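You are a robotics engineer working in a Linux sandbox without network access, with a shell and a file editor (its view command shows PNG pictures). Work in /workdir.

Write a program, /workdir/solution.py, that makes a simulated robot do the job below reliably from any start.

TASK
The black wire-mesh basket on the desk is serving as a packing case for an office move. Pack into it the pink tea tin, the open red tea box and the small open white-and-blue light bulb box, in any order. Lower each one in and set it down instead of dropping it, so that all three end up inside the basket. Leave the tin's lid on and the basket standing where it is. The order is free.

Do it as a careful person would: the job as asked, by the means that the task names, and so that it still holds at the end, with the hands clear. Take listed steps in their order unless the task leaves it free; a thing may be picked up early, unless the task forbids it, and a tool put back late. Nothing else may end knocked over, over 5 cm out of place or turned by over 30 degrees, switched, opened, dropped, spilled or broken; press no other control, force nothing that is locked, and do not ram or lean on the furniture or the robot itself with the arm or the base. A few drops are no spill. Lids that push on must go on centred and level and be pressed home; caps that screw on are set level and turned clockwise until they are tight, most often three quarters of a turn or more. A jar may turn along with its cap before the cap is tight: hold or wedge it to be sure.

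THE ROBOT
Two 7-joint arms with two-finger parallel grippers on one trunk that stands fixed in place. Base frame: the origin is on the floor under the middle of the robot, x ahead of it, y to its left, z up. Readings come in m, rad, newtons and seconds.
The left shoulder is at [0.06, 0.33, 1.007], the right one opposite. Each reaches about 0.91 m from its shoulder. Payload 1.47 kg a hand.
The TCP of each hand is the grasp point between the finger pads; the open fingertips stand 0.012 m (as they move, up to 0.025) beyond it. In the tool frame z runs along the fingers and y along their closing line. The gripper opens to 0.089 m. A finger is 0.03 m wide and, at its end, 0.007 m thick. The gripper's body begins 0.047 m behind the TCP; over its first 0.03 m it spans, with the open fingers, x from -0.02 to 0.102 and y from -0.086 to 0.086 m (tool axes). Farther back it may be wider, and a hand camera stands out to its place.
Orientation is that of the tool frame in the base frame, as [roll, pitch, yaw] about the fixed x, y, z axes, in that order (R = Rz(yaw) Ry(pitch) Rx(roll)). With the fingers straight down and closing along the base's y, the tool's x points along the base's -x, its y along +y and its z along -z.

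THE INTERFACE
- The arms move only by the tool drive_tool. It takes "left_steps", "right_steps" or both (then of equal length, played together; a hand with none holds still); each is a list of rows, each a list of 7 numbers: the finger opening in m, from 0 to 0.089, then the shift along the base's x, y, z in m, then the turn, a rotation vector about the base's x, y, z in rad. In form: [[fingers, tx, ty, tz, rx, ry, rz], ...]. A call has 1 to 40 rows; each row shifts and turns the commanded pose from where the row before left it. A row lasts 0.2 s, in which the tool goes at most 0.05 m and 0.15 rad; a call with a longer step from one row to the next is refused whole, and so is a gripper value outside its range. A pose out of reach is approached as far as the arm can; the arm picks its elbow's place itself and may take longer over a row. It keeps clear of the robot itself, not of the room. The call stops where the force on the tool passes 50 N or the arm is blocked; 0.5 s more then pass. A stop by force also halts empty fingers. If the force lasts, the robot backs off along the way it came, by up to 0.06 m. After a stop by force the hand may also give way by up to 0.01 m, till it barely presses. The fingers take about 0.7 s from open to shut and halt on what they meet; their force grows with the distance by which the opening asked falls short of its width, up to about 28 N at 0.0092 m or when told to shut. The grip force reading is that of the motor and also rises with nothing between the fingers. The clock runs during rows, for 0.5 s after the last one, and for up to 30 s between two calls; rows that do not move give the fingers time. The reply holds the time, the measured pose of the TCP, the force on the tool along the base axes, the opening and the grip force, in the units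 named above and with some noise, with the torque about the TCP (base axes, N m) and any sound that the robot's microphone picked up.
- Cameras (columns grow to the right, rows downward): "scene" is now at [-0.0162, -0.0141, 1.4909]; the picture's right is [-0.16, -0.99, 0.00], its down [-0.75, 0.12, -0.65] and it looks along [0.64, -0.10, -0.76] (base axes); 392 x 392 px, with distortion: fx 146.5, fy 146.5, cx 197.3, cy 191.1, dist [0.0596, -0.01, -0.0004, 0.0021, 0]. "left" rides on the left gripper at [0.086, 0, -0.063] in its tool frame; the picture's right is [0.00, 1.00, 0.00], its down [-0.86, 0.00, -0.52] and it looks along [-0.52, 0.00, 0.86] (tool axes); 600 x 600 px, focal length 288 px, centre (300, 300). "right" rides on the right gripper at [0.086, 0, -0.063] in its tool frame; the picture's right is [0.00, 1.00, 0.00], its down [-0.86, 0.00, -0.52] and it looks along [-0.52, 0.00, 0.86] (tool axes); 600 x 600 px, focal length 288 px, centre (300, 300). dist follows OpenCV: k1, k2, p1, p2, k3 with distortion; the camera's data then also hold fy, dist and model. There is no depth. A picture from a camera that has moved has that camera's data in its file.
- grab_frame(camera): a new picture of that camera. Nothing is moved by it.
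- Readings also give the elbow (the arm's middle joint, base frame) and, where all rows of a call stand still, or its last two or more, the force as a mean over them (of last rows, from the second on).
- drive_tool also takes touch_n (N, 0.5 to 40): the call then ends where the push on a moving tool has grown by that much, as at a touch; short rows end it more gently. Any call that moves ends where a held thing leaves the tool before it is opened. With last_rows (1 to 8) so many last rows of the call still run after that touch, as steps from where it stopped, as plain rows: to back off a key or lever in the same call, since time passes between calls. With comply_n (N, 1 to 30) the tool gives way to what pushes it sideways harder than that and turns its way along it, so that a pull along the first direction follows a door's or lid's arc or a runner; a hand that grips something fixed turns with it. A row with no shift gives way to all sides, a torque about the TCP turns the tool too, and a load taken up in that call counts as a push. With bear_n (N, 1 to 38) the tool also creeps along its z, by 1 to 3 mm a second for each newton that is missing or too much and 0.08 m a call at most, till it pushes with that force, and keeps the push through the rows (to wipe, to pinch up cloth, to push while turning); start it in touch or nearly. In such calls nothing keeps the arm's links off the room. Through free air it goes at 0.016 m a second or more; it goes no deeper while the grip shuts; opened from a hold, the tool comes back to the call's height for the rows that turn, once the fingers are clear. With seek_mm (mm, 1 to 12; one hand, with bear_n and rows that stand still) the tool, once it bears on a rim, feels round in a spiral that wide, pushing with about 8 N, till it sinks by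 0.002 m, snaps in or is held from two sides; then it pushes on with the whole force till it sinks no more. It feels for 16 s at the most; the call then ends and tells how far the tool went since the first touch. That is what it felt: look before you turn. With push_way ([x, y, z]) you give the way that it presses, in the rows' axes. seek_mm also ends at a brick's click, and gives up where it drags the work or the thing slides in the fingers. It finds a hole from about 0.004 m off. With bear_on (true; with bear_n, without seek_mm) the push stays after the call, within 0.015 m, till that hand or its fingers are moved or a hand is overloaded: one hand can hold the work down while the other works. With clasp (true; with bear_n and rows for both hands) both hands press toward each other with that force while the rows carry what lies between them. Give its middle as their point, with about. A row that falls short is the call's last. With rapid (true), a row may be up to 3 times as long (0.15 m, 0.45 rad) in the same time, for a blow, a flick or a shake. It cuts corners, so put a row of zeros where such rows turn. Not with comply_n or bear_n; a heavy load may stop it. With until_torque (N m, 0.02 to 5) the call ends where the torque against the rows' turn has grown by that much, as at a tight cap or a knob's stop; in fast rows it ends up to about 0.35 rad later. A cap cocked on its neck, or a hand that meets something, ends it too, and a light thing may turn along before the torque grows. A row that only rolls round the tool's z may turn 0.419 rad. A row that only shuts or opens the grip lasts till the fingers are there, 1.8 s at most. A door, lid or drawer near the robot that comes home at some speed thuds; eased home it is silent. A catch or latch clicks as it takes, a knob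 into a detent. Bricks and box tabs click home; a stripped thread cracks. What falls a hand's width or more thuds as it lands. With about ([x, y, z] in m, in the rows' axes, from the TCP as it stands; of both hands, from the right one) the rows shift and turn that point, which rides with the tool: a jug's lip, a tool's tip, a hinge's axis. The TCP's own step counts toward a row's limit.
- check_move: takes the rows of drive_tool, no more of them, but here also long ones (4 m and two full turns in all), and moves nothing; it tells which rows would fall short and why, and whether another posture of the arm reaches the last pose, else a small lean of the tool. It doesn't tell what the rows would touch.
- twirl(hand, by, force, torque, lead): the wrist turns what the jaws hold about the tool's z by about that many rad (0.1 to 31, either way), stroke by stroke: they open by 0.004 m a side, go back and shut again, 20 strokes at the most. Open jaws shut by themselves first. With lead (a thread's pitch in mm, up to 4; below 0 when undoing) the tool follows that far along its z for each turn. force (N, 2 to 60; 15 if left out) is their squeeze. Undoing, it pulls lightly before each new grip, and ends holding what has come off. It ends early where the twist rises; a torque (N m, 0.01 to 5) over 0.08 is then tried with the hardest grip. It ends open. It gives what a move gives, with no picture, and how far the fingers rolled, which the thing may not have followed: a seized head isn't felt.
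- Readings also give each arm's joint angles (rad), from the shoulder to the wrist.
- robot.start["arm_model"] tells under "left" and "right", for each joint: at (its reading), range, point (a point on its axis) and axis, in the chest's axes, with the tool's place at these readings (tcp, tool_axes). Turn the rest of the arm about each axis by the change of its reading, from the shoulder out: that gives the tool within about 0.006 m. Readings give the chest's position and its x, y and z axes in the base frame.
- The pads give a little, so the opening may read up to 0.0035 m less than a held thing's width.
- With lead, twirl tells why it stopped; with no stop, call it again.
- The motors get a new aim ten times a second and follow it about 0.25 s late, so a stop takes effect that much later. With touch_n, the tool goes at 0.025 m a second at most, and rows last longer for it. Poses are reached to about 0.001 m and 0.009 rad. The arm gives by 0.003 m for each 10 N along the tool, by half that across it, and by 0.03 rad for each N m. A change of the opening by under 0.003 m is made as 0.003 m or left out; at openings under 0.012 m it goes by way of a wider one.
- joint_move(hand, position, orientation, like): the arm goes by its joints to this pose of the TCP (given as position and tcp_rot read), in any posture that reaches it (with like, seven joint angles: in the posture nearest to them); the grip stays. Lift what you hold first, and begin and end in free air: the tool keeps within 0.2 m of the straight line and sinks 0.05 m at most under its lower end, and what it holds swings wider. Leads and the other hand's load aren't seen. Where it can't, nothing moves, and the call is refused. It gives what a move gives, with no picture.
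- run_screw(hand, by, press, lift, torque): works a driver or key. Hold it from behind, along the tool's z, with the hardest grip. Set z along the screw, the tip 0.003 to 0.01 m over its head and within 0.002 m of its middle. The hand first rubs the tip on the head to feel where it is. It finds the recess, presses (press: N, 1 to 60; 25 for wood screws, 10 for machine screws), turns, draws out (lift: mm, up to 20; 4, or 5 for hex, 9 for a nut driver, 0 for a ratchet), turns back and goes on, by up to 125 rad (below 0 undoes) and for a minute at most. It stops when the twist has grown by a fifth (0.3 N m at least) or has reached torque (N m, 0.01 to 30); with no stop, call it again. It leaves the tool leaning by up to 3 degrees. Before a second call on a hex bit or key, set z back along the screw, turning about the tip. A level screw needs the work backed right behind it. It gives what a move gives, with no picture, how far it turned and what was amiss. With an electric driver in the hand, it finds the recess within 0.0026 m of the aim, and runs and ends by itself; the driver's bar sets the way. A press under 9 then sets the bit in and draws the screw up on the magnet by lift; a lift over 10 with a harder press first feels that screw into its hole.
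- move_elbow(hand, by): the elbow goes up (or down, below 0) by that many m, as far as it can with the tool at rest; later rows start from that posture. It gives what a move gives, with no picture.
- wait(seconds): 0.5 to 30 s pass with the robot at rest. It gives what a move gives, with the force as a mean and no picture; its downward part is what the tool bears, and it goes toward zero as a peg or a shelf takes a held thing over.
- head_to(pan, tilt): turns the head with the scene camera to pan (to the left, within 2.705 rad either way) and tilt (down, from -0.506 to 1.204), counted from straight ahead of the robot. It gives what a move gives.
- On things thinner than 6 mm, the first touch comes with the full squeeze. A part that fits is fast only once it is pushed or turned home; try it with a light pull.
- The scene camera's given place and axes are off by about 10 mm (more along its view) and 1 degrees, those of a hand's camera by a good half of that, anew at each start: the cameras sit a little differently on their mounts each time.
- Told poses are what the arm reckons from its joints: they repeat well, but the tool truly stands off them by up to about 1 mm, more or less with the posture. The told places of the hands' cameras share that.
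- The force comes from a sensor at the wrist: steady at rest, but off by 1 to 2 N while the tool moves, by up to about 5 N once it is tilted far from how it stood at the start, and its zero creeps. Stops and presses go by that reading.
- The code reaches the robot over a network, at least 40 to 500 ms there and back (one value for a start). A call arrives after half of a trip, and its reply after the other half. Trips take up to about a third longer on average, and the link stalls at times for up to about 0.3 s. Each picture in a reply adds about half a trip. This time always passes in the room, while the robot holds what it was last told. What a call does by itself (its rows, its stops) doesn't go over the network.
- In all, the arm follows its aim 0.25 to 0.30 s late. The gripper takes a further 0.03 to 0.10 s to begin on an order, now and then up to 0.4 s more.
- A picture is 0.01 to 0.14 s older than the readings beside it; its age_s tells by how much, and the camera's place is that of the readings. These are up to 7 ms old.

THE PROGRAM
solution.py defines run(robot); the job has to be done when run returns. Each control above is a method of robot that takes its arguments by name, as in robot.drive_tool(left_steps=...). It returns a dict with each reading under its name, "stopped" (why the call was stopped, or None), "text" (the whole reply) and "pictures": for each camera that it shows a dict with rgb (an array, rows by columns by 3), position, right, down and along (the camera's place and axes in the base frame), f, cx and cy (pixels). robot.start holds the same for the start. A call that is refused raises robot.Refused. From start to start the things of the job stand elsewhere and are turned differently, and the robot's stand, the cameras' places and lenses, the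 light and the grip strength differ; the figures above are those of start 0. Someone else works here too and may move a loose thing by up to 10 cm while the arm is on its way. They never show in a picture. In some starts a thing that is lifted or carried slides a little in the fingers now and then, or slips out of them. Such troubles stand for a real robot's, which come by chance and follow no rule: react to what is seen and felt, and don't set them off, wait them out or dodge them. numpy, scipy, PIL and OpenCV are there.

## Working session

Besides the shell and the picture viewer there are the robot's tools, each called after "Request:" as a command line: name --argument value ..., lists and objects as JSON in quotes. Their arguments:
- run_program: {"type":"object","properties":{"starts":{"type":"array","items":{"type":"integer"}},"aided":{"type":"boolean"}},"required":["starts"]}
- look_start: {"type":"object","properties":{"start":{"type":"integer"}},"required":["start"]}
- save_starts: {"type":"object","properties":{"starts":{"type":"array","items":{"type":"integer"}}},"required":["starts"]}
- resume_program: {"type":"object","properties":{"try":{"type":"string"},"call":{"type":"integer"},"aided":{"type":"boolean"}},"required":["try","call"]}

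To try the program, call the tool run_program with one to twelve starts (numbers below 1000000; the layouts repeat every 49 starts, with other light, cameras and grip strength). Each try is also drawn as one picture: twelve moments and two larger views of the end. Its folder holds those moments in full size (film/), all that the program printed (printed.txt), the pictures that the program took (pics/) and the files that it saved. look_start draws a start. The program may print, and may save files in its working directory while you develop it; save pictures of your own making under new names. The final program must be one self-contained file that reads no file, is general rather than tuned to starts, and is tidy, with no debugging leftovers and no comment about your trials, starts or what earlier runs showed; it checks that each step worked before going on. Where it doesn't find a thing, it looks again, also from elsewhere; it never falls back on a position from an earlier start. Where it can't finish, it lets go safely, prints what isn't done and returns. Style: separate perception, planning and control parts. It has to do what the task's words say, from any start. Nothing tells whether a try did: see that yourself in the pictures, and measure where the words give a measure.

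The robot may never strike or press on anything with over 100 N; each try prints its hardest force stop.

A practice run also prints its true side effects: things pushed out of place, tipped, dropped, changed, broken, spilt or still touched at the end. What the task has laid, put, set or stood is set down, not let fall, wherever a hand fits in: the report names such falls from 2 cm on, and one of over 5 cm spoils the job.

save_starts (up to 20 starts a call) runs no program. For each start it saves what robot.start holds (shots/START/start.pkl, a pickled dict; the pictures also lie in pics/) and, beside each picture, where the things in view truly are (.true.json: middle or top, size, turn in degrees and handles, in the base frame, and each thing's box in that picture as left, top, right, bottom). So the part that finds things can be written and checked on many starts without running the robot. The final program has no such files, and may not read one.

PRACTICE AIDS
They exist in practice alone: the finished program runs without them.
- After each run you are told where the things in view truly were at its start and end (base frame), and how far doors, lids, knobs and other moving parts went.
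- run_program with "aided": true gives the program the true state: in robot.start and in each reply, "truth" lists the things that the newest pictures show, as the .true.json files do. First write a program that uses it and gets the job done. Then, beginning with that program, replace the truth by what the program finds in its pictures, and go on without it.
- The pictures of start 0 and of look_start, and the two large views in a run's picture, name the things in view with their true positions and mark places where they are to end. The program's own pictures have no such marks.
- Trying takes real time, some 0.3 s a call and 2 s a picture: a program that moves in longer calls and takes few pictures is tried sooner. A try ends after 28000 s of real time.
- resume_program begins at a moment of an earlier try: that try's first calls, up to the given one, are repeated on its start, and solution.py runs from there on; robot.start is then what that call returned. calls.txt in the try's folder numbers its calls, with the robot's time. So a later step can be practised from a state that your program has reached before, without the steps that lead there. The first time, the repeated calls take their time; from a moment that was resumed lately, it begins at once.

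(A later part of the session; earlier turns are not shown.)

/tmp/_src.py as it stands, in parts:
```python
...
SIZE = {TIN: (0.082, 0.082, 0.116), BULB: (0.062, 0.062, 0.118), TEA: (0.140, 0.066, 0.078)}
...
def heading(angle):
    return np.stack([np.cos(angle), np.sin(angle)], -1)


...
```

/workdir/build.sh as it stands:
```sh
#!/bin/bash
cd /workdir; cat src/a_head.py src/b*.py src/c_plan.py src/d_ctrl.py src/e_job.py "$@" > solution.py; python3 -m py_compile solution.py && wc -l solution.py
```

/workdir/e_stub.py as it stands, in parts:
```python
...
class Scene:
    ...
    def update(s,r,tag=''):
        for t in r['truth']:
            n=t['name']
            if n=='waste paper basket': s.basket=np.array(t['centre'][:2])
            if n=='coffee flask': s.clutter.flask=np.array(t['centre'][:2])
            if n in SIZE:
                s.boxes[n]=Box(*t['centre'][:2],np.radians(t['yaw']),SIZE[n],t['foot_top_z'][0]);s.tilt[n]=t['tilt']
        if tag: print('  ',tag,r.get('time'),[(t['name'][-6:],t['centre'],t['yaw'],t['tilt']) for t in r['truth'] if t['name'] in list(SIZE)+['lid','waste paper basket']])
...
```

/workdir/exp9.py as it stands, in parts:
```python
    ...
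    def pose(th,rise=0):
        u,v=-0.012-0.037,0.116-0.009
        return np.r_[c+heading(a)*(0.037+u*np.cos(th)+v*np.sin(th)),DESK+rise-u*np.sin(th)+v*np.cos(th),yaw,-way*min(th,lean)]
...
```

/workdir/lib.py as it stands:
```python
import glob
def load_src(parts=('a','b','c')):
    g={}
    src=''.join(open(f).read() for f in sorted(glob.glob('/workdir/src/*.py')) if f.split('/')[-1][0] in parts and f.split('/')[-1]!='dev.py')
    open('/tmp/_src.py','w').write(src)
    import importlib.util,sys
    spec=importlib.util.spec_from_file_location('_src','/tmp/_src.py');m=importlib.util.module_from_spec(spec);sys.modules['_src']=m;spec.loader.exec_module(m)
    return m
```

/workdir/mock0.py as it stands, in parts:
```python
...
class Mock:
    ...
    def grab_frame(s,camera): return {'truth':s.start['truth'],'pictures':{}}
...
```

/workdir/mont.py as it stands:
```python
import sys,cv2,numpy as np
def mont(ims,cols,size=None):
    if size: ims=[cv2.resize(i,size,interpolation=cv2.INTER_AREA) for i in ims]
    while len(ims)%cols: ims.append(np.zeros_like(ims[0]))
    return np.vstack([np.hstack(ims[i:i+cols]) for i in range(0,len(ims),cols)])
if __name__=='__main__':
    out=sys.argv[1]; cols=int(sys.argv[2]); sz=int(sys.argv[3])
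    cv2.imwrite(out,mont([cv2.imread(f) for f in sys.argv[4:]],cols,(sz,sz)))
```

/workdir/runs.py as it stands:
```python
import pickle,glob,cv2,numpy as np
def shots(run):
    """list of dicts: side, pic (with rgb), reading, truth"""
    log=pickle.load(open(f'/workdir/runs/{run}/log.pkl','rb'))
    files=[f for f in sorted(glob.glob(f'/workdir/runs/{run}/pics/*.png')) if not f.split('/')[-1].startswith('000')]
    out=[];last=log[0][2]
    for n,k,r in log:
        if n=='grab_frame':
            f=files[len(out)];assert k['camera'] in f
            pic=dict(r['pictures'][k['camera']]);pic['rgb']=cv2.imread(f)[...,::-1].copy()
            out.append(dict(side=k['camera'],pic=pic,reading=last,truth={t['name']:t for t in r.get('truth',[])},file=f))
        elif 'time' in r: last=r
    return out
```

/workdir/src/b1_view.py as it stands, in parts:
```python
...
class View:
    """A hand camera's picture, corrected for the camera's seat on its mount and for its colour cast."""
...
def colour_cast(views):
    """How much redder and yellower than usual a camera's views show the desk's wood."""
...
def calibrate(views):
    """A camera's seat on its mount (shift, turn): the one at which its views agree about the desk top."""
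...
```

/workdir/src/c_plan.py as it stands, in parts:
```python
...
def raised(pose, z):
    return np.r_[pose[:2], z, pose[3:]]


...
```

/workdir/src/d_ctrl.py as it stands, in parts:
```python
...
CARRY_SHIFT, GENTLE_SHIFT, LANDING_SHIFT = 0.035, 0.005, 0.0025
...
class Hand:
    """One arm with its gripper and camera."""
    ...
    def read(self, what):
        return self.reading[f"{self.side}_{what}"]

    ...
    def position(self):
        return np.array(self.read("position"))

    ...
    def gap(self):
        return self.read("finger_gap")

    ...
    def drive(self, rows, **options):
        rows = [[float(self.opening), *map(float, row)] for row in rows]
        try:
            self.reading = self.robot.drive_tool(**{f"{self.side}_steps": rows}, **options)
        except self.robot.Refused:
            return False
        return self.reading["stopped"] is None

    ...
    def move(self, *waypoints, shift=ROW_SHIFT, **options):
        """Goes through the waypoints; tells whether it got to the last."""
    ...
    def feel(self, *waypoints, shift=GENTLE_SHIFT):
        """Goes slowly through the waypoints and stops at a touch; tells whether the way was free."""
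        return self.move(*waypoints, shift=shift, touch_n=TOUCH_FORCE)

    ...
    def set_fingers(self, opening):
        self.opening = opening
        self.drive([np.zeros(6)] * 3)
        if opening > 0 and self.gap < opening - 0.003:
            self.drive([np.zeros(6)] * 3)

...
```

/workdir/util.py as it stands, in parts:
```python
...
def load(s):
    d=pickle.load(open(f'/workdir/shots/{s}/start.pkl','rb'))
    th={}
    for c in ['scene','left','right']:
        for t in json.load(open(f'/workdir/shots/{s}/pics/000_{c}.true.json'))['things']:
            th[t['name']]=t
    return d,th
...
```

```bash
cd /workdir && cat explib.py | head -40; sed -n 1,200p runs/033_start596/calls.txt | cut -c1-110 | sed -n 82,96p; grep -E 'tea tin' runs/033_start596/dev.txt | grep -v -E 'cand|locate' | cut -c1-200
```

```text
import numpy as np, pickle
from scipy.spatial.transform import Rotation as Rot
SH={'left':np.array([0.06,0.33,1.007]),'right':np.array([0.06,-0.33,1.007])}
def R0(psi):
    c,s=np.cos(psi),np.sin(psi)
    return np.array([[c,s,0],[s,-c,0],[0,0,-1.]])
def RR(psi,lean):
    return Rot.from_rotvec([lean[1],-lean[0],0]).as_matrix()@R0(psi)
def dirv(a): return np.array([np.cos(a),np.sin(a)])
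class Arm:
    def __init__(s,robot,h,log):
        s.r=robot;s.h=h;s.log=log;s.rep=robot.start;s.psi=-np.pi if h=='left' else np.pi;s.gap=0.089;s.upd(robot.start)
    def upd(s,rep):
        s.rep=rep;s.p=np.array(rep[s.h+'_position']);s.R=Rot.from_euler('xyz',rep[s.h+'_tcp_rot']).as_matrix()
        z=s.R[:,2];n=np.hypot(z[0],z[1]);a=np.arctan2(n,-z[2]);s.lean=z[:2]/max(n,1e-9)*a
        x=Rot.from_rotvec([-s.lean[1],s.lean[0],0]).apply(s.R[:,0]);ps=np.arctan2(x[1],x[0])
        s.psi+=(ps-s.psi+np.pi)%(2*np.pi)-np.pi
    def go(s,p=None,psi=None,lean=None,gap=None,step=0.04,hold=0,tag='',**kw):
        p=s.p if p is None else np.array(p,float);psi=s.psi if psi is None else psi;lean=s.lean if lean is None else np.array(lean,float)
        if gap is not None:s.gap=gap
        n=int(max(1,np.ceil(np.linalg.norm(p-s.p)/step),np.ceil((abs(psi-s.psi)+np.linalg.norm(lean-s.lean))/0.13)))
        rows=[];Rp=s.R
        for i in range(1,n+1):
            t=i/n;R=RR(s.psi+t*(psi-s.psi),s.lean+t*(lean-s.lean))
            rows.append([s.gap,*((p-s.p)/n),*Rot.from_matrix(R@Rp.T).as_rotvec()]);Rp=R
        rows+=[[s.gap,0,0,0,0,0,0]]*hold
        rows=[[float(v) for v in r] for r in rows]
        p0=s.psi
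        for i in range(0,len(rows),40):
            rep=s.r.drive_tool(**{s.h+'_steps':rows[i:i+40]},**kw)
            if rep['stopped']:break
        s.psi=psi if not rep['stopped'] else s.psi
        s.upd(rep);s.log.append((s.h,tag,{k:v for k,v in rep.items() if k!='pictures'}))
        print(tag,s.h,'t',rep['time'],'err',np.round(s.p-p,4),'psi',round(s.psi-psi,3),'lean',np.round(s.lean-lean,3),'F',rep[s.h+'_wrist_force'],'gap',rep[s.h+'_finger_gap'],rep[s.h+'_gripper_force'],'stop',rep['stopped'],list(rep.get('pictures',{})))
        return rep
    def shot(s,tag,cam=None):
        rep=s.r.grab_frame(camera=cam or s.h);s.log.append((s.h,tag,rep));return rep
    def view(s,cam,psi,tilt,tag,**kw):
        lean=dirv(psi)*tilt;R=RR(psi,lean);s.go(np.array(cam)-R@[0.086,0,-0.063],psi,lean,tag=tag,**kw);return s.shot(tag)
82 196.4 s grab_frame
83 198.2 s drive_tool
84 201.7 s drive_tool
85 206.6 s drive_tool
86 206.8 s grab_frame
87 215.7 s drive_tool
88 218.5 s drive_tool
89 221.1 s drive_tool
90 221.4 s grab_frame
91 221.7 s grab_frame
92 223.3 s drive_tool
93 225.0 s drive_tool
94 226.5 s drive_tool
95 226.8 s grab_frame
96 228.5 s drive_tool
  32.6 #18 seek [tea tin,[[0.34,0.86],[-0.85,0.85]],0.88] -> None Box(0.581,-0.305,49,h0.116,b0.750) err[ 1. -0.] tilt0 z0.806
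 149.6 #60 next_move [] -> [tea tin,tip tw-0.26 c3.5 right[ 0.572 -0.298  0.857 -0.717  0.22 ] d0.0090 a-0.012 cost1.7] 
 155.8 #63 refit [tea tin] -> True Box(0.579,-0.304,47,h0.116,b0.750) err[-1.  1.] tilt0 z0.806
 160.7 #65 refit [tea tin] -> True Box(0.579,-0.304,48,h0.116,b0.750) err[-1.  1.] tilt0 z0.806
 164.2 #67 glimpses [tea tin] -> True 
 166.2 #68 close_on [right@[ 0.571 -0.297  0.857] gap0.0815,tea tin,right[ 0.571 -0.296  0.857 -0.737  0.22 ] d0.0090 a-0.012 cost1.7,0.078] -> None 
 183.0 #75 refit [tea tin,0.03] -> True Box(0.636,-0.390,-56,h0.082,b0.750) err[-0.  0.] tilt88 z0.789
 183.0 #75 tip [right@[ 0.646 -0.462  1.191] gap0.0888,tea tin,right[ 0.571 -0.296  0.857 -0.737  0.22 ] d0.0090 a-0.012 cost1.7,-0.262] -> None 
 183.0 #75 next_move [] -> [tea tin,pack tw0.00 c0.5 right[ 0.636 -0.39   0.8   -0.981  0.   ] d0.0320 a0.000 cost0.0] 
 187.4 #78 refit [tea tin] -> True Box(0.636,-0.389,-57,h0.082,b0.750) err[0. 1.] tilt88 z0.789
 192.0 #80 refit [tea tin] -> True Box(0.637,-0.392,-57,h0.082,b0.750) err[ 1. -2.] tilt88 z0.789
 196.1 #82 glimpses [tea tin] -> True 
 198.2 #83 close_on [right@[ 0.637 -0.392  0.801] gap0.0737,tea tin,right[ 0.637 -0.392  0.8   -0.998  0.   ] d0.0320 a0.000 cost0.0,0.0] -> None 
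 221.1 #89 lower [right@[ 0.636 -0.078  0.925] gap0.0737,tea tin,right[ 0.635 -0.077  0.923  1.519  0.   ] d0.0320 a0.000 cost0.5,True] -> right[ 0.636 -0.078  0.925  1.519  0.   ] d0.0304 a0.000 cost
 221.1 #91 TRUTH before tea tin tea tin [0.635, -0.085, 0.91] yaw177.0 tilt90 [0.872, 0.947] | light bulb box [0.634, -0.078, 0.813] yaw-180.0 tilt0 [0.754, 0.872]
 228.5 #97 refit [tea tin,0.03] -> True Box(0.635,-0.085,87,h0.082,b0.873) err[-0. -0.] tilt89 z0.909
 228.5 #97 TRUTH after tea tin tea tin [0.635, -0.085, 0.909] yaw177.0 tilt89 [0.872, 0.947] | light bulb box [0.634, -0.078, 0.813] yaw-180.0 tilt0 [0.754, 0.872]
 266.4 #112 TRUTH before tea box tea tin [0.635, -0.085, 0.909] yaw177.0 tilt90 [0.872, 0.946] | tea box [0.634, -0.083, 0.989] yaw-92.0 tilt0 [0.949, 1.028] | light bulb box [0.634, -0.078, 0.813] ya
 273.7 #118 TRUTH after tea box tea tin [0.635, -0.085, 0.909] yaw177.0 tilt89 [0.871, 0.946] | tea box [0.635, -0.086, 0.987] yaw-92.0 tilt3 [0.944, 1.03] | light bulb box [0.634, -0.078, 0.813] yaw1
```

```bash
cd /workdir && cat > devx/topple.py <<'EOF'

def run(robot):
    out = open('exp.txt', 'w', buffering=1)
    hand = Hand(robot, 'right'); hand.opening = 0.0
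    hand.pose = np.r_[hand.position, 1.519, 0.0]
    def truth():
        T = {}
        for c in ('scene', 'right'): T.update({t['name']: t for t in robot.grab_frame(camera=c)['truth']})
        return T
    T = truth(); bulb = np.array(T['light bulb box']['centre'][:2])
    yaw = np.pi / 2 + YAW
    hand.move([*bulb, 1.0, yaw, 0])
    for d, tilt in TRIALS:
        hand.move([*hand.position[:2], 0.96, yaw, np.radians(tilt)], shift=0.02)
        t = truth()['tea tin']; target = hand.position[:2] + bulb - d / 1000 * heading(yaw) - t['centre'][:2]
        hand.move([*target, 0.945, yaw, np.radians(tilt)], shift=0.02)
        hand.feel([*target, 0.90, yaw, np.radians(tilt)], shift=LANDING_SHIFT)
        if SEAT: hand.move(hand.pose - [0, 0, SEAT, 0, 0], shift=0.001)
        z = hand.position[2]; f = hand.read('wrist_force')[2]; b = truth()['tea tin']
        for g in STEPS: hand.set_fingers(g)
        hand.move([*target, 0.99, yaw, 0], shift=0.012)
        T = truth(); t = T['tea tin']; bulb2 = np.array(T['light bulb box']['centre'][:2]) if 'light bulb box' in T else bulb
        print(d, tilt, 'z', z, 'f', f, 'before', round((bulb - b['centre'][:2]) @ heading(yaw) * 1000), b['tilt'], b['centre'][2], 'after', round((bulb - t['centre'][:2]) @ heading(yaw) * 1000), t['tilt'], t['centre'][2], 'bulb moved', np.round((bulb2 - bulb) * 1000), file=out)
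        bulb = bulb2
        if t['centre'][2] < 0.9: break
        hand.move([*t['centre'][:2], 0.99, yaw, 0], [*t['centre'][:2], 0.921, yaw, 0], shift=0.015)
        hand.set_fingers(0.0)
EOF
cat > mkexp.sh <<'EOF'
#!/bin/bash
cd /workdir; echo "$1" > /tmp/par.py; ./build.sh devx/topple.py /tmp/par.py
EOF
chmod +x mkexp.sh; ./mkexp.sh "YAW=0; SEAT=0; STEPS=[0.089]; TRIALS=[(8,0),(8,6),(8,-6),(12,0),(12,6),(12,-6),(16,0),(16,6),(16,-6),(20,0),(20,6),(20,-6),(24,0)]"
```

```text
1575 solution.py
```

Request:
resume_program --try "033_start596" --call 86 --aided true

```text
start 596: the program ran to its end; ended at 291 s after 79 calls; force stops 0; side effects: tea tin was dropped, not set down; picture: runs/034_start596/film.png
truly, at the start (base frame, m): tea tin middle [0.58, -0.305, 0.806], turned 49.0 degrees; waste paper basket middle [0.634, -0.075, 0.895], turned 82.0 degrees; tea box middle [0.533, -0.509, 0.789], turned 138.0 degrees; light bulb box middle [0.576, 0.253, 0.809], turned 5.0 degrees
truly, at the end (base frame, m): tea tin middle [0.629, -0.113, 0.816], turned -165.0 degrees; waste paper basket middle [0.634, -0.077, 0.895], turned 82.0 degrees; tea box middle [0.533, -0.509, 0.789], turned 138.0 degrees; light bulb box middle [0.631, -0.031, 0.821], turned -176.0 degrees; lid middle [0.63, -0.121, 0.866], turned -165.0 degrees; touchpad middle [0.899, 0.05, 0.776], slid to -0.0 (shut 0.0, open 0.001); mouse battery cover middle [0.868, -0.302, 0.778], turned -102.0 degrees; second shift key middle [0.977, -0.064, 0.792], slid to -0.0 (shut 0.0, open 0.001); computer mouse middle [0.891, -0.307, 0.764], turned -102.0 degrees; space bar middle [0.958, 0.057, 0.788], slid to -0.0 (shut 0.0, open 0.001); laptop middle [0.966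, 0.05, 0.781], turned -90.0 degrees; enter key middle [0.996, -0.069, 0.796], slid to -0.0 (shut 0.0, open 0.001); mouse mat middle [0.901, -0.299, 0.751], turned -99.0 degrees; main mouse button middle [0.923, -0.3, 0.778], slid to -0.0 (shut 0.0, open 0.001); scroll wheel middle [0.922, -0.314, 0.778], turned to -0.0 degrees (shut 0.0, open 360.0); menu mouse button middle [0.917, -0.328, 0.777], slid to -0.0 (shut 0.0, open 0.001)
truly, parts that move: touchpad slides from 0 (shut) to 1 (open) mm: -0 at the start, -0 to -0 on the way, -0 at the end; control key slides from 0 (shut) to 1 (open) mm: -0 at the start, -0 to -0 on the way, -0 at the end; shift key slides from 0 (shut) to 1 (open) mm: -0 at the start, -0 to -0 on the way, -0 at the end; caps lock key slides from 0 (shut) to 1 (open) mm: -0 at the start, -0 to -0 on the way, -0 at the end; space bar slides from 0 (shut) to 1 (open) mm: -0 at the start, -0 to -0 on the way, -0 at the end; tab key slides from 0 (shut) to 1 (open) mm: -0 at the start, -0 to -0 on the way, -0 at the end; second shift key slides from 0 (shut) to 1 (open) mm: -0 at the start, -0 to -0 on the way, -0 at the end; enter key slides from 0 (shut) to 1 (open) mm: -0 at the start, -0 to -0 on the way, -0 at the end
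```

```bash
cd /workdir && cat $(ls -d runs/* | tail -1)/exp.txt
```

```text
8 0 z 0.9247 f -1.7 before 8 90 0.91 after 8 90 0.909 bulb moved [0. 0.]
8 6 z 0.9235 f -2.2 before 7 84 0.912 after 4 90 0.909 bulb moved [ 0. -1.]
8 -6 z 0.9238 f -1.8 before 8 95 0.912 after 9 90 0.909 bulb moved [0. 1.]
12 0 z 0.9221 f -2.3 before 11 90 0.909 after 11 90 0.909 bulb moved [0. 0.]
12 6 z 0.9262 f -2.4 before 14 84 0.911 after 9 90 0.909 bulb moved [0. 0.]
12 -6 z 0.9313 f -2.3 before 12 95 0.917 after 35 9 0.816 bulb moved [-3. 47.]
```

```bash
cd /workdir && python3 - <<'EOF'
s=open('devx/topple.py').read()
s=s.replace("""        if SEAT: hand.move(hand.pose - [0, 0, SEAT, 0, 0], shift=0.001)
""","""        z0 = hand.position[2]
        if SEAT:
            hand.set_fingers(hand.gap - SEAT[0]); g = hand.read('gripper_force')
            hand.move(hand.pose - [0, 0, 0.015, 0, 0], shift=SEAT[2], touch_n=SEAT[1])
            print('   grip', g, 'z0', z0, end=' ', file=out)
""")
open('devx/topple.py','w').write(s)
EOF
./mkexp.sh "YAW=0; SEAT=(0.002,5.0,0.0015); STEPS=[0.089]; TRIALS=[(0,-8),(0,8),(8,-8),(12,-6),(12,6),(12,-10),(16,0),(16,6),(16,-6),(20,0),(20,6),(20,-6),(24,0)]"
```

```text
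1579 solution.py
```

Request:
resume_program --try "033_start596" --call 86 --aided true

```text
start 596: the program ran to its end; ended at 222 s after 16 calls; force stops 0; side effects: tea tin was dropped, not set down; picture: runs/035_start596/film.png
truly, at the start (base frame, m): tea tin middle [0.58, -0.305, 0.806], turned 49.0 degrees; waste paper basket middle [0.634, -0.075, 0.895], turned 82.0 degrees; tea box middle [0.533, -0.509, 0.789], turned 138.0 degrees; light bulb box middle [0.576, 0.253, 0.809], turned 5.0 degrees
truly, at the end (base frame, m): tea tin middle [0.633, -0.12, 0.81], turned 157.0 degrees; waste paper basket middle [0.63, -0.063, 0.895], turned 80.0 degrees; tea box middle [0.533, -0.509, 0.789], turned 138.0 degrees; light bulb box middle [0.635, -0.006, 0.813], turned -179.0 degrees; lid middle [0.633, -0.12, 0.861], turned 157.0 degrees; touchpad middle [0.899, 0.05, 0.776], slid to -0.0 (shut 0.0, open 0.001); mouse battery cover middle [0.868, -0.302, 0.778], turned -102.0 degrees; laptop middle [0.966, 0.05, 0.781], turned -90.0 degrees; computer mouse middle [0.891, -0.307, 0.764], turned -102.0 degrees; mouse mat middle [0.901, -0.299, 0.751], turned -99.0 degrees; main mouse button middle [0.923, -0.3, 0.778], slid to -0.0 (shut 0.0, open 0.001)
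truly, parts that move: touchpad slides from 0 (shut) to 1 (open) mm: -0 at the start, -0 to -0 on the way, -0 at the end; right arrow key slides from 0 (shut) to 1 (open) mm: -0 at the start, -0 to -0 on the way, -0 at the end; down arrow key slides from 0 (shut) to 1 (open) mm: -0 at the start, -0 to -0 on the way, -0 at the end; left arrow key slides from 0 (shut) to 1 (open) mm: -0 at the start, -0 to -0 on the way, -0 at the end; end key slides from 0 (shut) to 1 (open) mm: -0 at the start, -0 to -0 on the way, -0 at the end; up arrow key slides from 0 (shut) to 1 (open) mm: -0 at the start, -0 to -0 on the way, -0 at the end; second control key slides from 0 (shut) to 1 (open) mm: -0 at the start, -0 to -0 on the way, -0 at the end; home key slides from 0 (shut) to 1 (open) mm: -0 at the start, -0 to -0 on the way, -0 at the end
```

```bash
cd /workdir && cat $(ls -d runs/* | tail -1)/exp.txt
```

```text
   grip 5.2 z0 0.932 0 -8 z 0.931 f -2.4 before 0 96 0.917 after 42 0 0.81 bulb moved [ 1. 72.]
```

```bash
cd /workdir && cat > ttop.py <<'EOF'
import pickle,glob,sys,re,numpy as np,collections
from scipy.spatial.transform import Rotation as R
res=collections.defaultdict(list)
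for d in sorted(glob.glob('runs/*/log.pkl')):
    run=d.split('/')[1]
    if not ('020'<=run[:3]): continue
    L=pickle.load(open(d,'rb'));T={};lid=held=None;pend=None;last=None
    for n,k,r in L:
        if n=='grab_frame':
            T.update({t['name']:t for t in r.get('truth',[])})
            if pend is not None and 'tea tin' in T:
                t,b=T['tea tin'],T['light bulb box']
                if 0.9<t['centre'][2]<0.93:
                    rel=round(((np.degrees(np.arctan2(pend[1],pend[0]))-b['yaw'])%360)/90)%4*90
                    res[rel].append((int(round(t['centre'][2]*1000))-900,t['tilt'],int(round((np.array(t['centre'][:2])-b['centre'][:2])@pend[:2]/np.linalg.norm(pend[:2])*1000))))
                pend=None
        if n!='drive_tool': continue
        s='left' if 'left_steps' in k else 'right'
        rows=np.array(k[s+'_steps']);A=R.from_euler('xyz',r[s+'_tcp_rot']).as_matrix();gap=r[s+'_finger_gap']
        if k.get('touch_n')==12: lid=rows[:,1:4].sum(0)*[1,1,0] if np.linalg.norm(rows[:,1:3].sum(0))>0.02 else lid
        if 'left the tool' in (r['stopped'] or ''): lid=held=None
        if not rows[:,1:].any():
            if rows[0,0]==0 and 0.072<gap<0.076 and lid is not None: held=np.sign(A[:,0]@lid)
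            elif rows[0,0]>0 and held is not None: lid=pend=held*A[:,0];held=None
for k in sorted(res): print(k,' '.join('%d/%d/%+d'%x for x in res[k]))
EOF
python3 ttop.py; ls runs/033_start596/pics/*right.png | tr '\n' ' ' | sed 's#runs/033_start596/pics/##g'; grep -n 'light bulb' runs/033_start596/dev.txt | grep refit | cut -c1-60
```

```text
0 12/90/+4 12/90/-2 12/90/-6 12/90/+0 12/90/+0 12/90/-8 12/90/-4 12/90/+5 12/90/-4 12/90/+1 12/90/-3 12/90/-13 12/90/+0 12/90/-1 12/90/-1 12/90/-1 12/90/-11 12/90/-2 12/90/-4 12/90/-1 12/90/+0 12/90/-1
90 9/90/-1 9/90/+6 9/90/-11 9/90/-7 9/90/+3 9/90/-3 9/90/-13 9/90/-1 9/90/-1 9/90/+4 9/90/-1 12/90/+0 9/90/+2 12/90/+3 9/90/-2 9/90/+0 9/90/+1 9/90/-4 9/90/-7 9/90/-2 9/90/-3 9/90/+2
180 12/90/-1 12/90/+0 12/90/+6 12/90/-1 12/90/+0 12/90/+0 12/90/+0 12/90/+5 12/90/+2 12/90/-1 12/90/+1 12/90/+0 12/90/-3 12/90/+0 12/90/+8 12/90/+3 12/90/+1 12/90/+0
270 9/90/-3 9/90/+2 12/90/+1 9/90/-8 9/90/-1 9/90/+1 9/90/-3 9/90/+2 9/90/+0 9/90/+0 9/90/+0 9/90/+0 9/90/+1 9/90/+1 9/90/-2 9/90/+1 9/89/-7
000_right.png 004_right.png 007_right.png 009_right.png 012_right.png 055_right.png 057_right.png 060_right.png 065_right.png 072_right.png 076_right.png 079_right.png 082_right.png 085_right.png 087_right.png 094_right.png 096_right.png 100_right.png 102_right.png 105_right.png 110_right.png 116_right.png 120_right.png 122_right.png 126_right.png 128_right.png 130_right.png 135_right.png 140_right.png 144_right.png 146_right.png 10:  51.8 #21 refit [light bulb box] -> True Box(0.576,0.252
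12:  56.2 #23 refit [light bulb box] -> True Box(0.576,0.252
17:  95.7 #37 refit [light bulb box,0.03] -> True Box(0.499,
20: 107.7 #41 refit [light bulb box] -> True Box(0.501,0.142
22: 112.2 #43 refit [light bulb box] -> True Box(0.500,0.141
29: 149.6 #60 refit [light bulb box,0.03] -> True Box(0.635,
```

```bash
cd /workdir && P=runs/033_start596/pics; python3 - <<'EOF'
import cv2,numpy as np
from mont import mont
P='/workdir/runs/033_start596/pics/'
ims=[]
for f,(x,y,w) in (('057_right',(150,130,300)),('060_right',(100,150,400)),('076_right',(200,170,200))):
    im=cv2.imread(P+f+'.png')[y:y+w,x:x+w]; ims.append(np.clip((im/255.)**0.7*255,0,255).astype(np.uint8))
ims=[cv2.resize(i,(500,500),interpolation=cv2.INTER_CUBIC) for i in ims]
cv2.imwrite('viz/a.png',mont(ims,3))
EOF
```

```text
(no output)
```

View /workdir/viz/a.png

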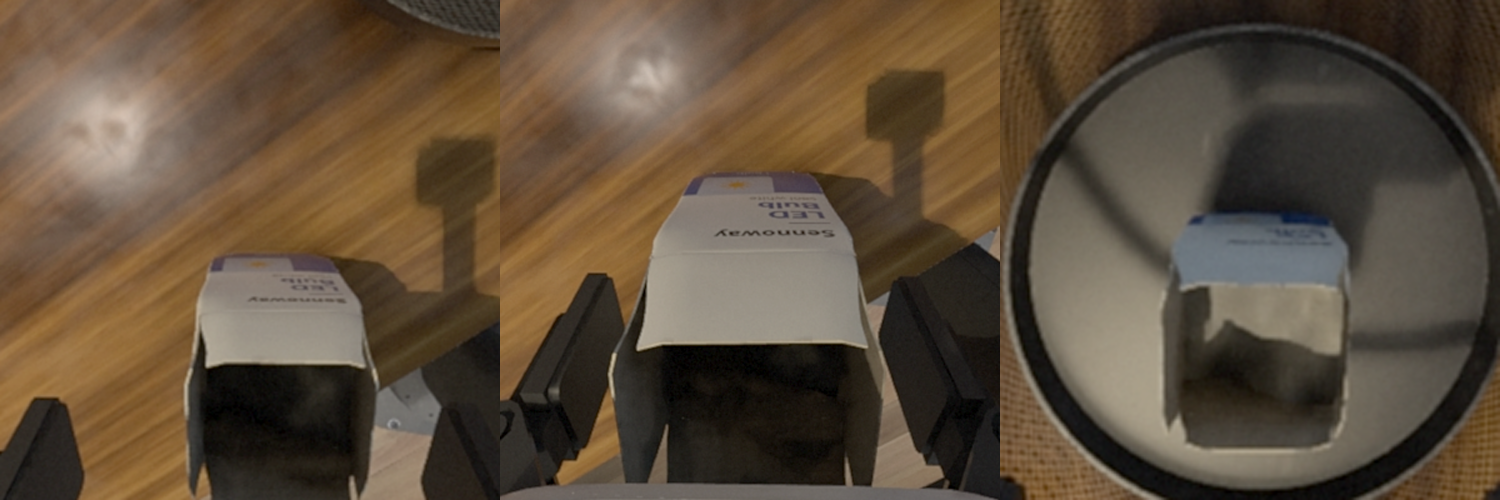

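```bash
cd /workdir && python3 - <<'EOF'
s=open('devx/topple.py').read()
s=s.replace("""        z0 = hand.position[2]
""","""        z0 = hand.position[2]
        def st(tag):
            T = truth(); print('     ', tag, hand.position, hand.read('wrist_force'), hand.read('wrist_torque'), [(T[n]['centre'], T[n]['tilt']) for n in ('waste paper basket', 'light bulb box', 'tea tin')], file=out)
        if VERB:
            st('touch')
            for i in range(6):
                hand.move(hand.pose - [0, 0, 0.001, 0, 0]); hand.drive([np.zeros(6)] * 3); st('step')
""")
open('devx/topple.py','w').write(s)
EOF
./mkexp.sh "YAW=0; VERB=1; SEAT=0; STEPS=[0.089]; TRIALS=[(0,-8)]"
```

```text
1585 solution.py
```

Request:
resume_program --try "033_start596" --call 86 --aided true

```text
start 596: the program ran to its end; ended at 243 s after 42 calls; force stops 0; side effects: tea tin is still touched; picture: runs/036_start596/film.png
truly, at the start (base frame, m): tea tin middle [0.58, -0.305, 0.806], turned 49.0 degrees; waste paper basket middle [0.634, -0.075, 0.895], turned 82.0 degrees; tea box middle [0.533, -0.509, 0.789], turned 138.0 degrees; light bulb box middle [0.576, 0.253, 0.809], turned 5.0 degrees
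truly, at the end (base frame, m): tea tin middle [0.634, -0.079, 0.909], turned 180.0 degrees; waste paper basket middle [0.634, -0.066, 0.895], turned 82.0 degrees; tea box middle [0.533, -0.509, 0.789], turned 138.0 degrees; light bulb box middle [0.633, -0.07, 0.813], turned -179.0 degrees; lid middle [0.634, -0.028, 0.909], turned 180.0 degrees; touchpad middle [0.899, 0.05, 0.776], slid to -0.0 (shut 0.0, open 0.001); mouse battery cover middle [0.868, -0.302, 0.778], turned -102.0 degrees; laptop middle [0.966, 0.05, 0.781], turned -90.0 degrees; computer mouse middle [0.891, -0.307, 0.764], turned -102.0 degrees; mouse mat middle [0.901, -0.299, 0.751], turned -99.0 degrees; main mouse button middle [0.923, -0.3, 0.778], slid to -0.0 (shut 0.0, open 0.001); scroll wheel middle [0.922, -0.314, 0.778], turned to -0.0 degrees (shut 0.0, open 360.0)
truly, parts that move: touchpad slides from 0 (shut) to 1 (open) mm: -0 at the start, -0 to -0 on the way, -0 at the end; right arrow key slides from 0 (shut) to 1 (open) mm: -0 at the start, -0 to -0 on the way, -0 at the end; down arrow key slides from 0 (shut) to 1 (open) mm: -0 at the start, -0 to -0 on the way, -0 at the end; left arrow key slides from 0 (shut) to 1 (open) mm: -0 at the start, -0 to -0 on the way, -0 at the end; end key slides from 0 (shut) to 1 (open) mm: -0 at the start, -0 to -0 on the way, -0 at the end; up arrow key slides from 0 (shut) to 1 (open) mm: -0 at the start, -0 to -0 on the way, -0 at the end; second control key slides from 0 (shut) to 1 (open) mm: -0 at the start, -0 to -0 on the way, -0 at the end; home key slides from 0 (shut) to 1 (open) mm: -0 at the start, -0 to -0 on the way, -0 at the end
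```

```bash
cd /workdir && cat $(ls -d runs/* | tail -1)/exp.txt
```

```text
      touch [ 0.6347 -0.068   0.9281] [0.0, -1.6, -1.6] [0.28, 0.03, 0.02] [([0.634, -0.067, 0.895], 0), ([0.634, -0.071, 0.813], 0), ([0.634, -0.078, 0.914], 98)]
      step [ 0.6353 -0.0684  0.9283] [0.3, -2.0, -0.7] [0.31, 0.02, 0.0] [([0.634, -0.067, 0.895], 0), ([0.634, -0.072, 0.813], 0), ([0.635, -0.079, 0.915], 98)]
      step [ 0.635  -0.0676  0.9276] [1.6, -1.2, 2.2] [0.18, 0.09, -0.09] [([0.634, -0.066, 0.895], 0), ([0.634, -0.071, 0.813], 0), ([0.635, -0.077, 0.914], 98)]
      step [ 0.6343 -0.0673  0.9265] [0.6, -2.4, 4.6] [0.46, 0.09, 0.01] [([0.634, -0.066, 0.895], 0), ([0.634, -0.07, 0.813], 1), ([0.634, -0.077, 0.912], 97)]
      step [ 0.6346 -0.0676  0.9249] [0.8, -1.2, 5.7] [0.29, 0.03, 0.01] [([0.634, -0.066, 0.895], 0), ([0.634, -0.07, 0.813], 1), ([0.635, -0.078, 0.911], 95)]
      step [ 0.6352 -0.0677  0.9232] [0.5, -1.6, 6.3] [0.3, 0.16, -0.1] [([0.634, -0.066, 0.895], 0), ([0.634, -0.07, 0.813], 1), ([0.635, -0.078, 0.91], 92)]
      step [ 0.6344 -0.0687  0.9221] [1.4, -0.6, 5.2] [0.1, 0.0, -0.03] [([0.634, -0.066, 0.895], 0), ([0.633, -0.07, 0.813], 1), ([0.634, -0.079, 0.909], 91)]
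0 -8 z 0.9221 f 5.2 before 1 91 0.909 after 1 90 0.909 bulb moved [-1.  8.]
```

```bash
cd /workdir && ./mkexp.sh "YAW=0; VERB=0; SEAT=(0.002,5.0,0.0015); STEPS=[0.089]; TRIALS=[(8,0),(12,-6),(12,6),(12,-10),(16,0),(16,6),(16,-6),(16,-10),(20,0),(20,6),(20,-6),(24,0)]"
```

```text
1585 solution.py
```

Request:
resume_program --try "033_start596" --call 86 --aided true

```text
start 596: the program ran to its end; ended at 397 s after 166 calls; force stops 0; side effects: none; picture: runs/037_start596/film.png
truly, at the start (base frame, m): tea tin middle [0.58, -0.305, 0.806], turned 49.0 degrees; waste paper basket middle [0.634, -0.075, 0.895], turned 82.0 degrees; tea box middle [0.533, -0.509, 0.789], turned 138.0 degrees; light bulb box middle [0.576, 0.253, 0.809], turned 5.0 degrees
truly, at the end (base frame, m): tea tin middle [0.635, -0.107, 0.816], turned 180.0 degrees; waste paper basket middle [0.633, -0.077, 0.895], turned 82.0 degrees; tea box middle [0.533, -0.509, 0.789], turned 138.0 degrees; light bulb box middle [0.633, -0.029, 0.82], turned 179.0 degrees; lid middle [0.635, -0.117, 0.866], turned 180.0 degrees; touchpad middle [0.899, 0.05, 0.776], slid to -0.0 (shut 0.0, open 0.001); mouse battery cover middle [0.868, -0.302, 0.778], turned -102.0 degrees; space bar middle [0.958, 0.057, 0.788], slid to -0.0 (shut 0.0, open 0.001); computer mouse middle [0.891, -0.307, 0.764], turned -102.0 degrees; laptop middle [0.966, 0.05, 0.781], turned -90.0 degrees; mouse mat middle [0.901, -0.299, 0.751], turned -99.0 degrees; main mouse button middle [0.923, -0.3, 0.778], slid to -0.0 (shut 0.0, open 0.001)
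truly, parts that move: touchpad slides from 0 (shut) to 1 (open) mm: -0 at the start, -0 to -0 on the way, -0 at the end; right arrow key slides from 0 (shut) to 1 (open) mm: -0 at the start, -0 to -0 on the way, -0 at the end; down arrow key slides from 0 (shut) to 1 (open) mm: -0 at the start, -0 to -0 on the way, -0 at the end; left arrow key slides from 0 (shut) to 1 (open) mm: -0 at the start, -0 to -0 on the way, -0 at the end; end key slides from 0 (shut) to 1 (open) mm: -0 at the start, -0 to -0 on the way, -0 at the end; up arrow key slides from 0 (shut) to 1 (open) mm: -0 at the start, -0 to -0 on the way, -0 at the end; second control key slides from 0 (shut) to 1 (open) mm: -0 at the start, -0 to -0 on the way, -0 at the end; home key slides from 0 (shut) to 1 (open) mm: -0 at the start, -0 to -0 on the way, -0 at the end
```

```bash
cd /workdir && cat $(ls -d runs/* | tail -1)/exp.txt
```

```text
   grip 5.2 z0 0.9247 8 0 z 0.9244 f -1.9 before 8 90 0.909 after 8 90 0.909 bulb moved [0. 0.]
   grip 5.7 z0 0.9292 12 -6 z 0.9233 f -2.4 before 13 88 0.911 after 12 90 0.909 bulb moved [0. 0.]
   grip 5.2 z0 0.9229 12 6 z 0.9215 f -1.3 before 11 86 0.91 after 8 90 0.909 bulb moved [0. 0.]
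   grip 5.2 z0 0.933 12 -10 z 0.923 f -2.8 before 13 87 0.912 after 13 86 0.91 bulb moved [0. 4.]
   grip 4.7 z0 0.9212 16 0 z 0.9207 f -1.2 before 15 87 0.91 after 13 90 0.909 bulb moved [0. 0.]
   grip 5.2 z0 0.9224 16 6 z 0.9217 f -1.9 before 16 85 0.91 after 12 90 0.909 bulb moved [0. 0.]
   grip 4.6 z0 0.932 16 -6 z 0.9252 f -2.5 before 12 87 0.911 after 10 90 0.909 bulb moved [-1.  3.]
   grip 5.0 z0 0.933 16 -10 z 0.9224 f -2.3 before 17 86 0.912 after 17 86 0.91 bulb moved [-1.  3.]
   grip 4.7 z0 0.9207 20 0 z 0.9204 f -1.5 before 20 86 0.91 after 20 86 0.909 bulb moved [0. 0.]
   grip 5.3 z0 0.9224 20 6 z 0.9223 f -1.6 before 21 80 0.911 after 16 86 0.91 bulb moved [0. 1.]
   grip 5.6 z0 0.9308 20 -6 z 0.9233 f -2.5 before 21 85 0.91 after 40 11 0.816 bulb moved [ 1. 38.]
```

```bash
cd /workdir && cat > devx/torq.py <<'EOF'

def run(robot):
    out = open('exp.txt', 'w', buffering=1)
    hand = Hand(robot, 'right'); hand.opening = 0.089
    hand.pose = np.r_[hand.position, -0.998, 0.0]; g = hand.pose.copy()
    def meas(tag, secs):
        v = []
        for i in range(5):
            hand.reading = robot.wait(seconds=secs)
            v.append(np.r_[np.array(hand.read('wrist_force')) @ hand.axes, np.array(hand.read('wrist_torque')) @ hand.axes * 1000])
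        t = {t['name']: t for t in robot.grab_frame(camera='right')['truth']}.get('tea tin')
        print(tag, secs, np.round(np.mean(v, 0), 2), 'sd', np.round(np.std(v, 0), 2), t and np.round((t['centre'] - hand.position) @ hand.axes * 1000), file=out)
    meas('empty', 0.5); meas('empty', 2.0)
    print(hand.reading['text'], file=out)
    hand.set_fingers(0.0); hand.move(raised(g, 0.83), shift=0.02)
    meas('held', 2.0)
    hand.move(raised(g, 1.19), [0.636, -0.078, 1.19, 1.519, 0], [0.636, -0.078, 0.95, 1.519, 0], shift=0.03)
    meas('held basket', 2.0)
    hand.feel([0.636, -0.078, 0.91, 1.519, 0], shift=0.0025); hand.set_fingers(0.089); hand.move([0.636, -0.078, 0.95, 1.519, 0], shift=0.01)
    meas('empty basket', 2.0)
EOF
./build.sh devx/torq.py
```

```text
1567 solution.py
```

Request:
resume_program --try "033_start596" --call 82 --aided true

```text
start 596: the program ran to its end; ended at 278 s after 37 calls; force stops 0; side effects: none; picture: runs/038_start596/film.png
truly, at the start (base frame, m): tea tin middle [0.58, -0.305, 0.806], turned 49.0 degrees; waste paper basket middle [0.634, -0.075, 0.895], turned 82.0 degrees; tea box middle [0.533, -0.509, 0.789], turned 138.0 degrees; light bulb box middle [0.576, 0.253, 0.809], turned 5.0 degrees
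truly, at the end (base frame, m): tea tin middle [0.636, -0.081, 0.909], turned 177.0 degrees; waste paper basket middle [0.634, -0.075, 0.895], turned 82.0 degrees; tea box middle [0.533, -0.509, 0.789], turned 138.0 degrees; light bulb box middle [0.634, -0.078, 0.813], turned -180.0 degrees; lid middle [0.638, -0.03, 0.91], turned 177.0 degrees; touchpad middle [0.899, 0.05, 0.776], slid to -0.0 (shut 0.0, open 0.001); mouse battery cover middle [0.868, -0.302, 0.778], turned -102.0 degrees; second shift key middle [0.977, -0.064, 0.792], slid to -0.0 (shut 0.0, open 0.001); space bar middle [0.958, 0.057, 0.788], slid to -0.0 (shut 0.0, open 0.001); laptop middle [0.966, 0.05, 0.781], turned -90.0 degrees; computer mouse middle [0.891, -0.307, 0.764], turned -102.0 degrees; enter key middle [0.996, -0.069, 0.796], slid to -0.0 (shut 0.0, open 0.001); mouse mat middle [0.901, -0.299, 0.751], turned -99.0 degrees; main mouse button middle [0.923, -0.3, 0.778], slid to -0.0 (shut 0.0, open 0.001); scroll wheel middle [0.922, -0.314, 0.778], turned to -0.0 degrees (shut 0.0, open 360.0); backspace key middle [1.033, -0.071, 0.804], slid to -0.0 (shut 0.0, open 0.001)
truly, parts that move: touchpad slides from 0 (shut) to 1 (open) mm: -0 at the start, -0 to -0 on the way, -0 at the end; control key slides from 0 (shut) to 1 (open) mm: -0 at the start, -0 to -0 on the way, -0 at the end; shift key slides from 0 (shut) to 1 (open) mm: -0 at the start, -0 to -0 on the way, -0 at the end; caps lock key slides from 0 (shut) to 1 (open) mm: -0 at the start, -0 to -0 on the way, -0 at the end; space bar slides from 0 (shut) to 1 (open) mm: -0 at the start, -0 to -0 on the way, -0 at the end; tab key slides from 0 (shut) to 1 (open) mm: -0 at the start, -0 to -0 on the way, -0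 at the end; second shift key slides from 0 (shut) to 1 (open) mm: -0 at the start, -0 to -0 on the way, -0 at the end; enter key slides from 0 (shut) to 1 (open) mm: -0 at the start, -0 to -0 on the way, -0 at the end
```

```bash
cd /workdir && cat $(ls -d runs/* | tail -1)/exp.txt | cut -c1-200
```

```text
empty 0.5 [-0.12  0.18  0.38 24.36 25.11 -9.79] sd [ 0.09  0.15  0.07 18.97  8.96  0.09] [-2.  0. 11.]
empty 2.0 [ 0.01 -0.02  0.24 -8.72  6.29 -8.02] sd [ 0.05  0.08  0.12 12.51 10.36  4.01] [-2.  0. 11.]
time: 216.9
left_position: [0.2999, 0.4695, 1.2202]
left_tcp_rot: [3.136, -0.199, 0.3]
left_wrist_force: [0.6, 0.2, -0.2]
left_mean force: [0.49, 0.16, -0.35]
left_wrist_torque: [-0.02, 0.07, -0.01]
left_finger_gap: 0.0888
left_gripper_force: 0.1
left_joint angles: [-1.026, -0.714, 0.209, 1.929, 0.248, 1.742, -0.492]
left_elbow: [-0.01, 0.193, 1.2622]
right_position: [0.6375, -0.3917, 0.8005]
right_tcp_rot: [3.138, -0.005, -1.001]
right_wrist_force: [0.1, 0.0, -0.1]
right_mean force: [-0.07, 0.07, -0.27]
right_wrist_torque: [-0.01, 0.01, 0.01]
right_finger_gap: 0.0888
right_gripper_force: 0.1
right_joint angles: [-0.564, 0.646, 0.539, 1.74, -0.424, 0.873, 1.168]
right_elbow: [0.254, -0.421, 1.2139]
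chest position: [-0.0001, 0.0002, 1.0069]
chest axes: [[1.0, 0.0, 0.0], [0.0, 1.0, 0.0], [0.0, 0.0, 1.0]]
head pan, tilt: [-0.194, 0.696]
held 2.0 [-3.200e-01  2.000e-02  2.620e+00  5.360e+00  7.701e+01 -1.200e-01] sd [ 0.17  0.09  0.16  9.46 23.46  0.04] [-2. -0. 12.]
held basket 2.0 [  0.24  -0.07   2.58  -5.07 -21.78   9.99] sd [ 0.05  0.12  0.15 14.79  4.6   0.  ] [-3.  0. 20.]
empty basket 2.0 [  0.41  -0.14   0.2   -7.57 -61.68  19.96] sd [7.000e-02 1.000e-01 9.000e-02 1.243e+01 1.120e+01 1.000e-02] [-3.  0. 41.]
```

```bash
cd /workdir && cat ds2.py | head -40; cat par.sh; cat > mkheld.py <<'EOF'
import pickle,glob,re,numpy as np
from runs import shots
from lib import load_src
from scipy.spatial.transform import Rotation as R
from multiprocessing import Pool
m=load_src()
def one(run):
    try: S=shots(run)
    except Exception: return []
    txt=open(f'runs/{run}/dev.txt').read();out=[];cal={}
    for side in m.SIDES:
        vs=[m.View(s['pic']) for s in S if s['side']==side][:4];cal[side]=(m.calibrate(vs),m.colour_cast(vs))
    L=pickle.load(open(f'runs/{run}/log.pkl','rb'));idx=[i for i,x in enumerate(L) if x[0]=='grab_frame']
    closes=[(int(a),n,float(p.split()[-1]),float(d),float(ah),np.array(p.split(),float)) for a,n,p,d,ah in re.findall(r'#(\d+) close_on \[.*?gap[\d.]+,([a-z ]+),\w+\[(.*?)\] d([\d.]+) a(-?[\d.]+)',txt)]
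    for i,s in zip(idx,S):
        side=s['side'];r=s['reading']
        if r[side+'_gripper_force']<15: continue
        c=[c for c in closes if c[0]<i][-1];n=c[1];gap=r[side+'_finger_gap']
        if n==m.TIN: size=(0.116,0.082,0.082)
        elif n==m.BULB: size=m.SIZE[n]
        else: size=m.SIZE[n]
        if abs(c[5][2]+c[3]-size[2]-0.75)>0.003 or (n==m.TEA and gap>0.07): continue
        out.append(dict(run=run,name=n,size=size,pitch=c[2],depth=c[3],ahead=c[4],file=s['file'],pic={k:v for k,v in s['pic'].items() if k!='rgb'},gap=gap,cal=cal[side],
            pos=np.array(r[side+'_position']),axes=R.from_euler('xyz',r[side+'_tcp_rot']).as_matrix(),truth=s['truth'].get(n)))
    return out
runs=[d.split('/')[1] for d in sorted(glob.glob('runs/*/log.pkl')) if '020'<=d.split('/')[1][:3]<='033']
with Pool(4) as p: D=sum(p.map(one,runs),[])
pickle.dump(D,open('heldset.pkl','wb'));print(len(D),sum(d['truth'] is not None for d in D))
EOF
nproc; time OMP_NUM_THREADS=1 python3 mkheld.py
```

```text
import glob,pickle,os,numpy as np,cv2
from runs import shots
from lib import load_src
from mont import mont
M=load_src()
CAL=pickle.load(open('cal2.pkl','rb')) if os.path.exists('cal2.pkl') else {}
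def views(run):
    S=shots(run)
    for s in S:
        s['gap']=s['reading'][s['side']+'_finger_gap'];s['view']=M.View(s['pic'],s['gap']);s['tcp']=np.array(s['reading'][s['side']+'_position'])
    for side in M.SIDES:
        if (run,side) not in CAL:
            vs=[s['view'] for s in S[:8] if s['side']==side];CAL[run,side]=(M.calibrate(vs),M.colour_cast(vs));pickle.dump(CAL,open('cal2.pkl','wb'))
        for s in S:
            if s['side']==side: s['view'].seat(CAL[run,side][0]);s['view'].cast=CAL[run,side][1]
    return S
def stage(s,n):
    t=s['truth'].get(n)
    if not t or np.linalg.norm(np.array(t['centre'][:2])-s['tcp'][:2])>0.13 or t['centre'][2]>1.05: return None
    h=s['tcp'][2]-t['foot_top_z'][1]
    return ('in ' if t['foot_top_z'][0]>0.753 else '')+('hover' if 0.08<h<0.135 else 'pre' if 0.015<h<0.06 else 'grasp' if h<0 else 'high')
def draw(im,v,o,place,col=(0,255,0)):
    a,b=[v.project(M.placed(e,np.array([place])))[0] for e in o.ends]
    for p,q in zip(a,b): cv2.line(im,tuple((p*16).clip(-1e6,1e6).astype(int).tolist()),tuple((q*16).clip(-1e6,1e6).astype(int).tolist()),col,1,cv2.LINE_AA,4)
def gam(im,g=0.6): return (255*(im/255.)**g).astype(np.uint8)
#!/bin/bash
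export OMP_NUM_THREADS=1 OPENBLAS_NUM_THREADS=1
python3 "$1" 0 "${@:2}" > /tmp/f0 2>&1 & (sleep 1; python3 "$1" 1 "${@:2}" > /tmp/f1 2>&1); wait; cat /tmp/f0 /tmp/f1
2multiprocessing.pool.RemoteTraceback: 
"""
Traceback (most recent call last):
  File "/workdir/mkheld.py", line 17, in one
    if r[side+'_gripper_force']<15: continue
       ~^^^^^^^^^^^^^^^^^^^^^^^
KeyError: 'scene_gripper_force'
"""

The above exception was the direct cause of the following exception:

Traceback (most recent call last):
  File "/workdir/mkheld.py", line 27, in <module>
    with Pool(4) as p: D=sum(p.map(one,runs),[])
                             ~~~~~^^^^^^^^^^
KeyError: 'scene_gripper_force'

real	3m36.961s
user	6m27.585s
sys	0m37.410s
```

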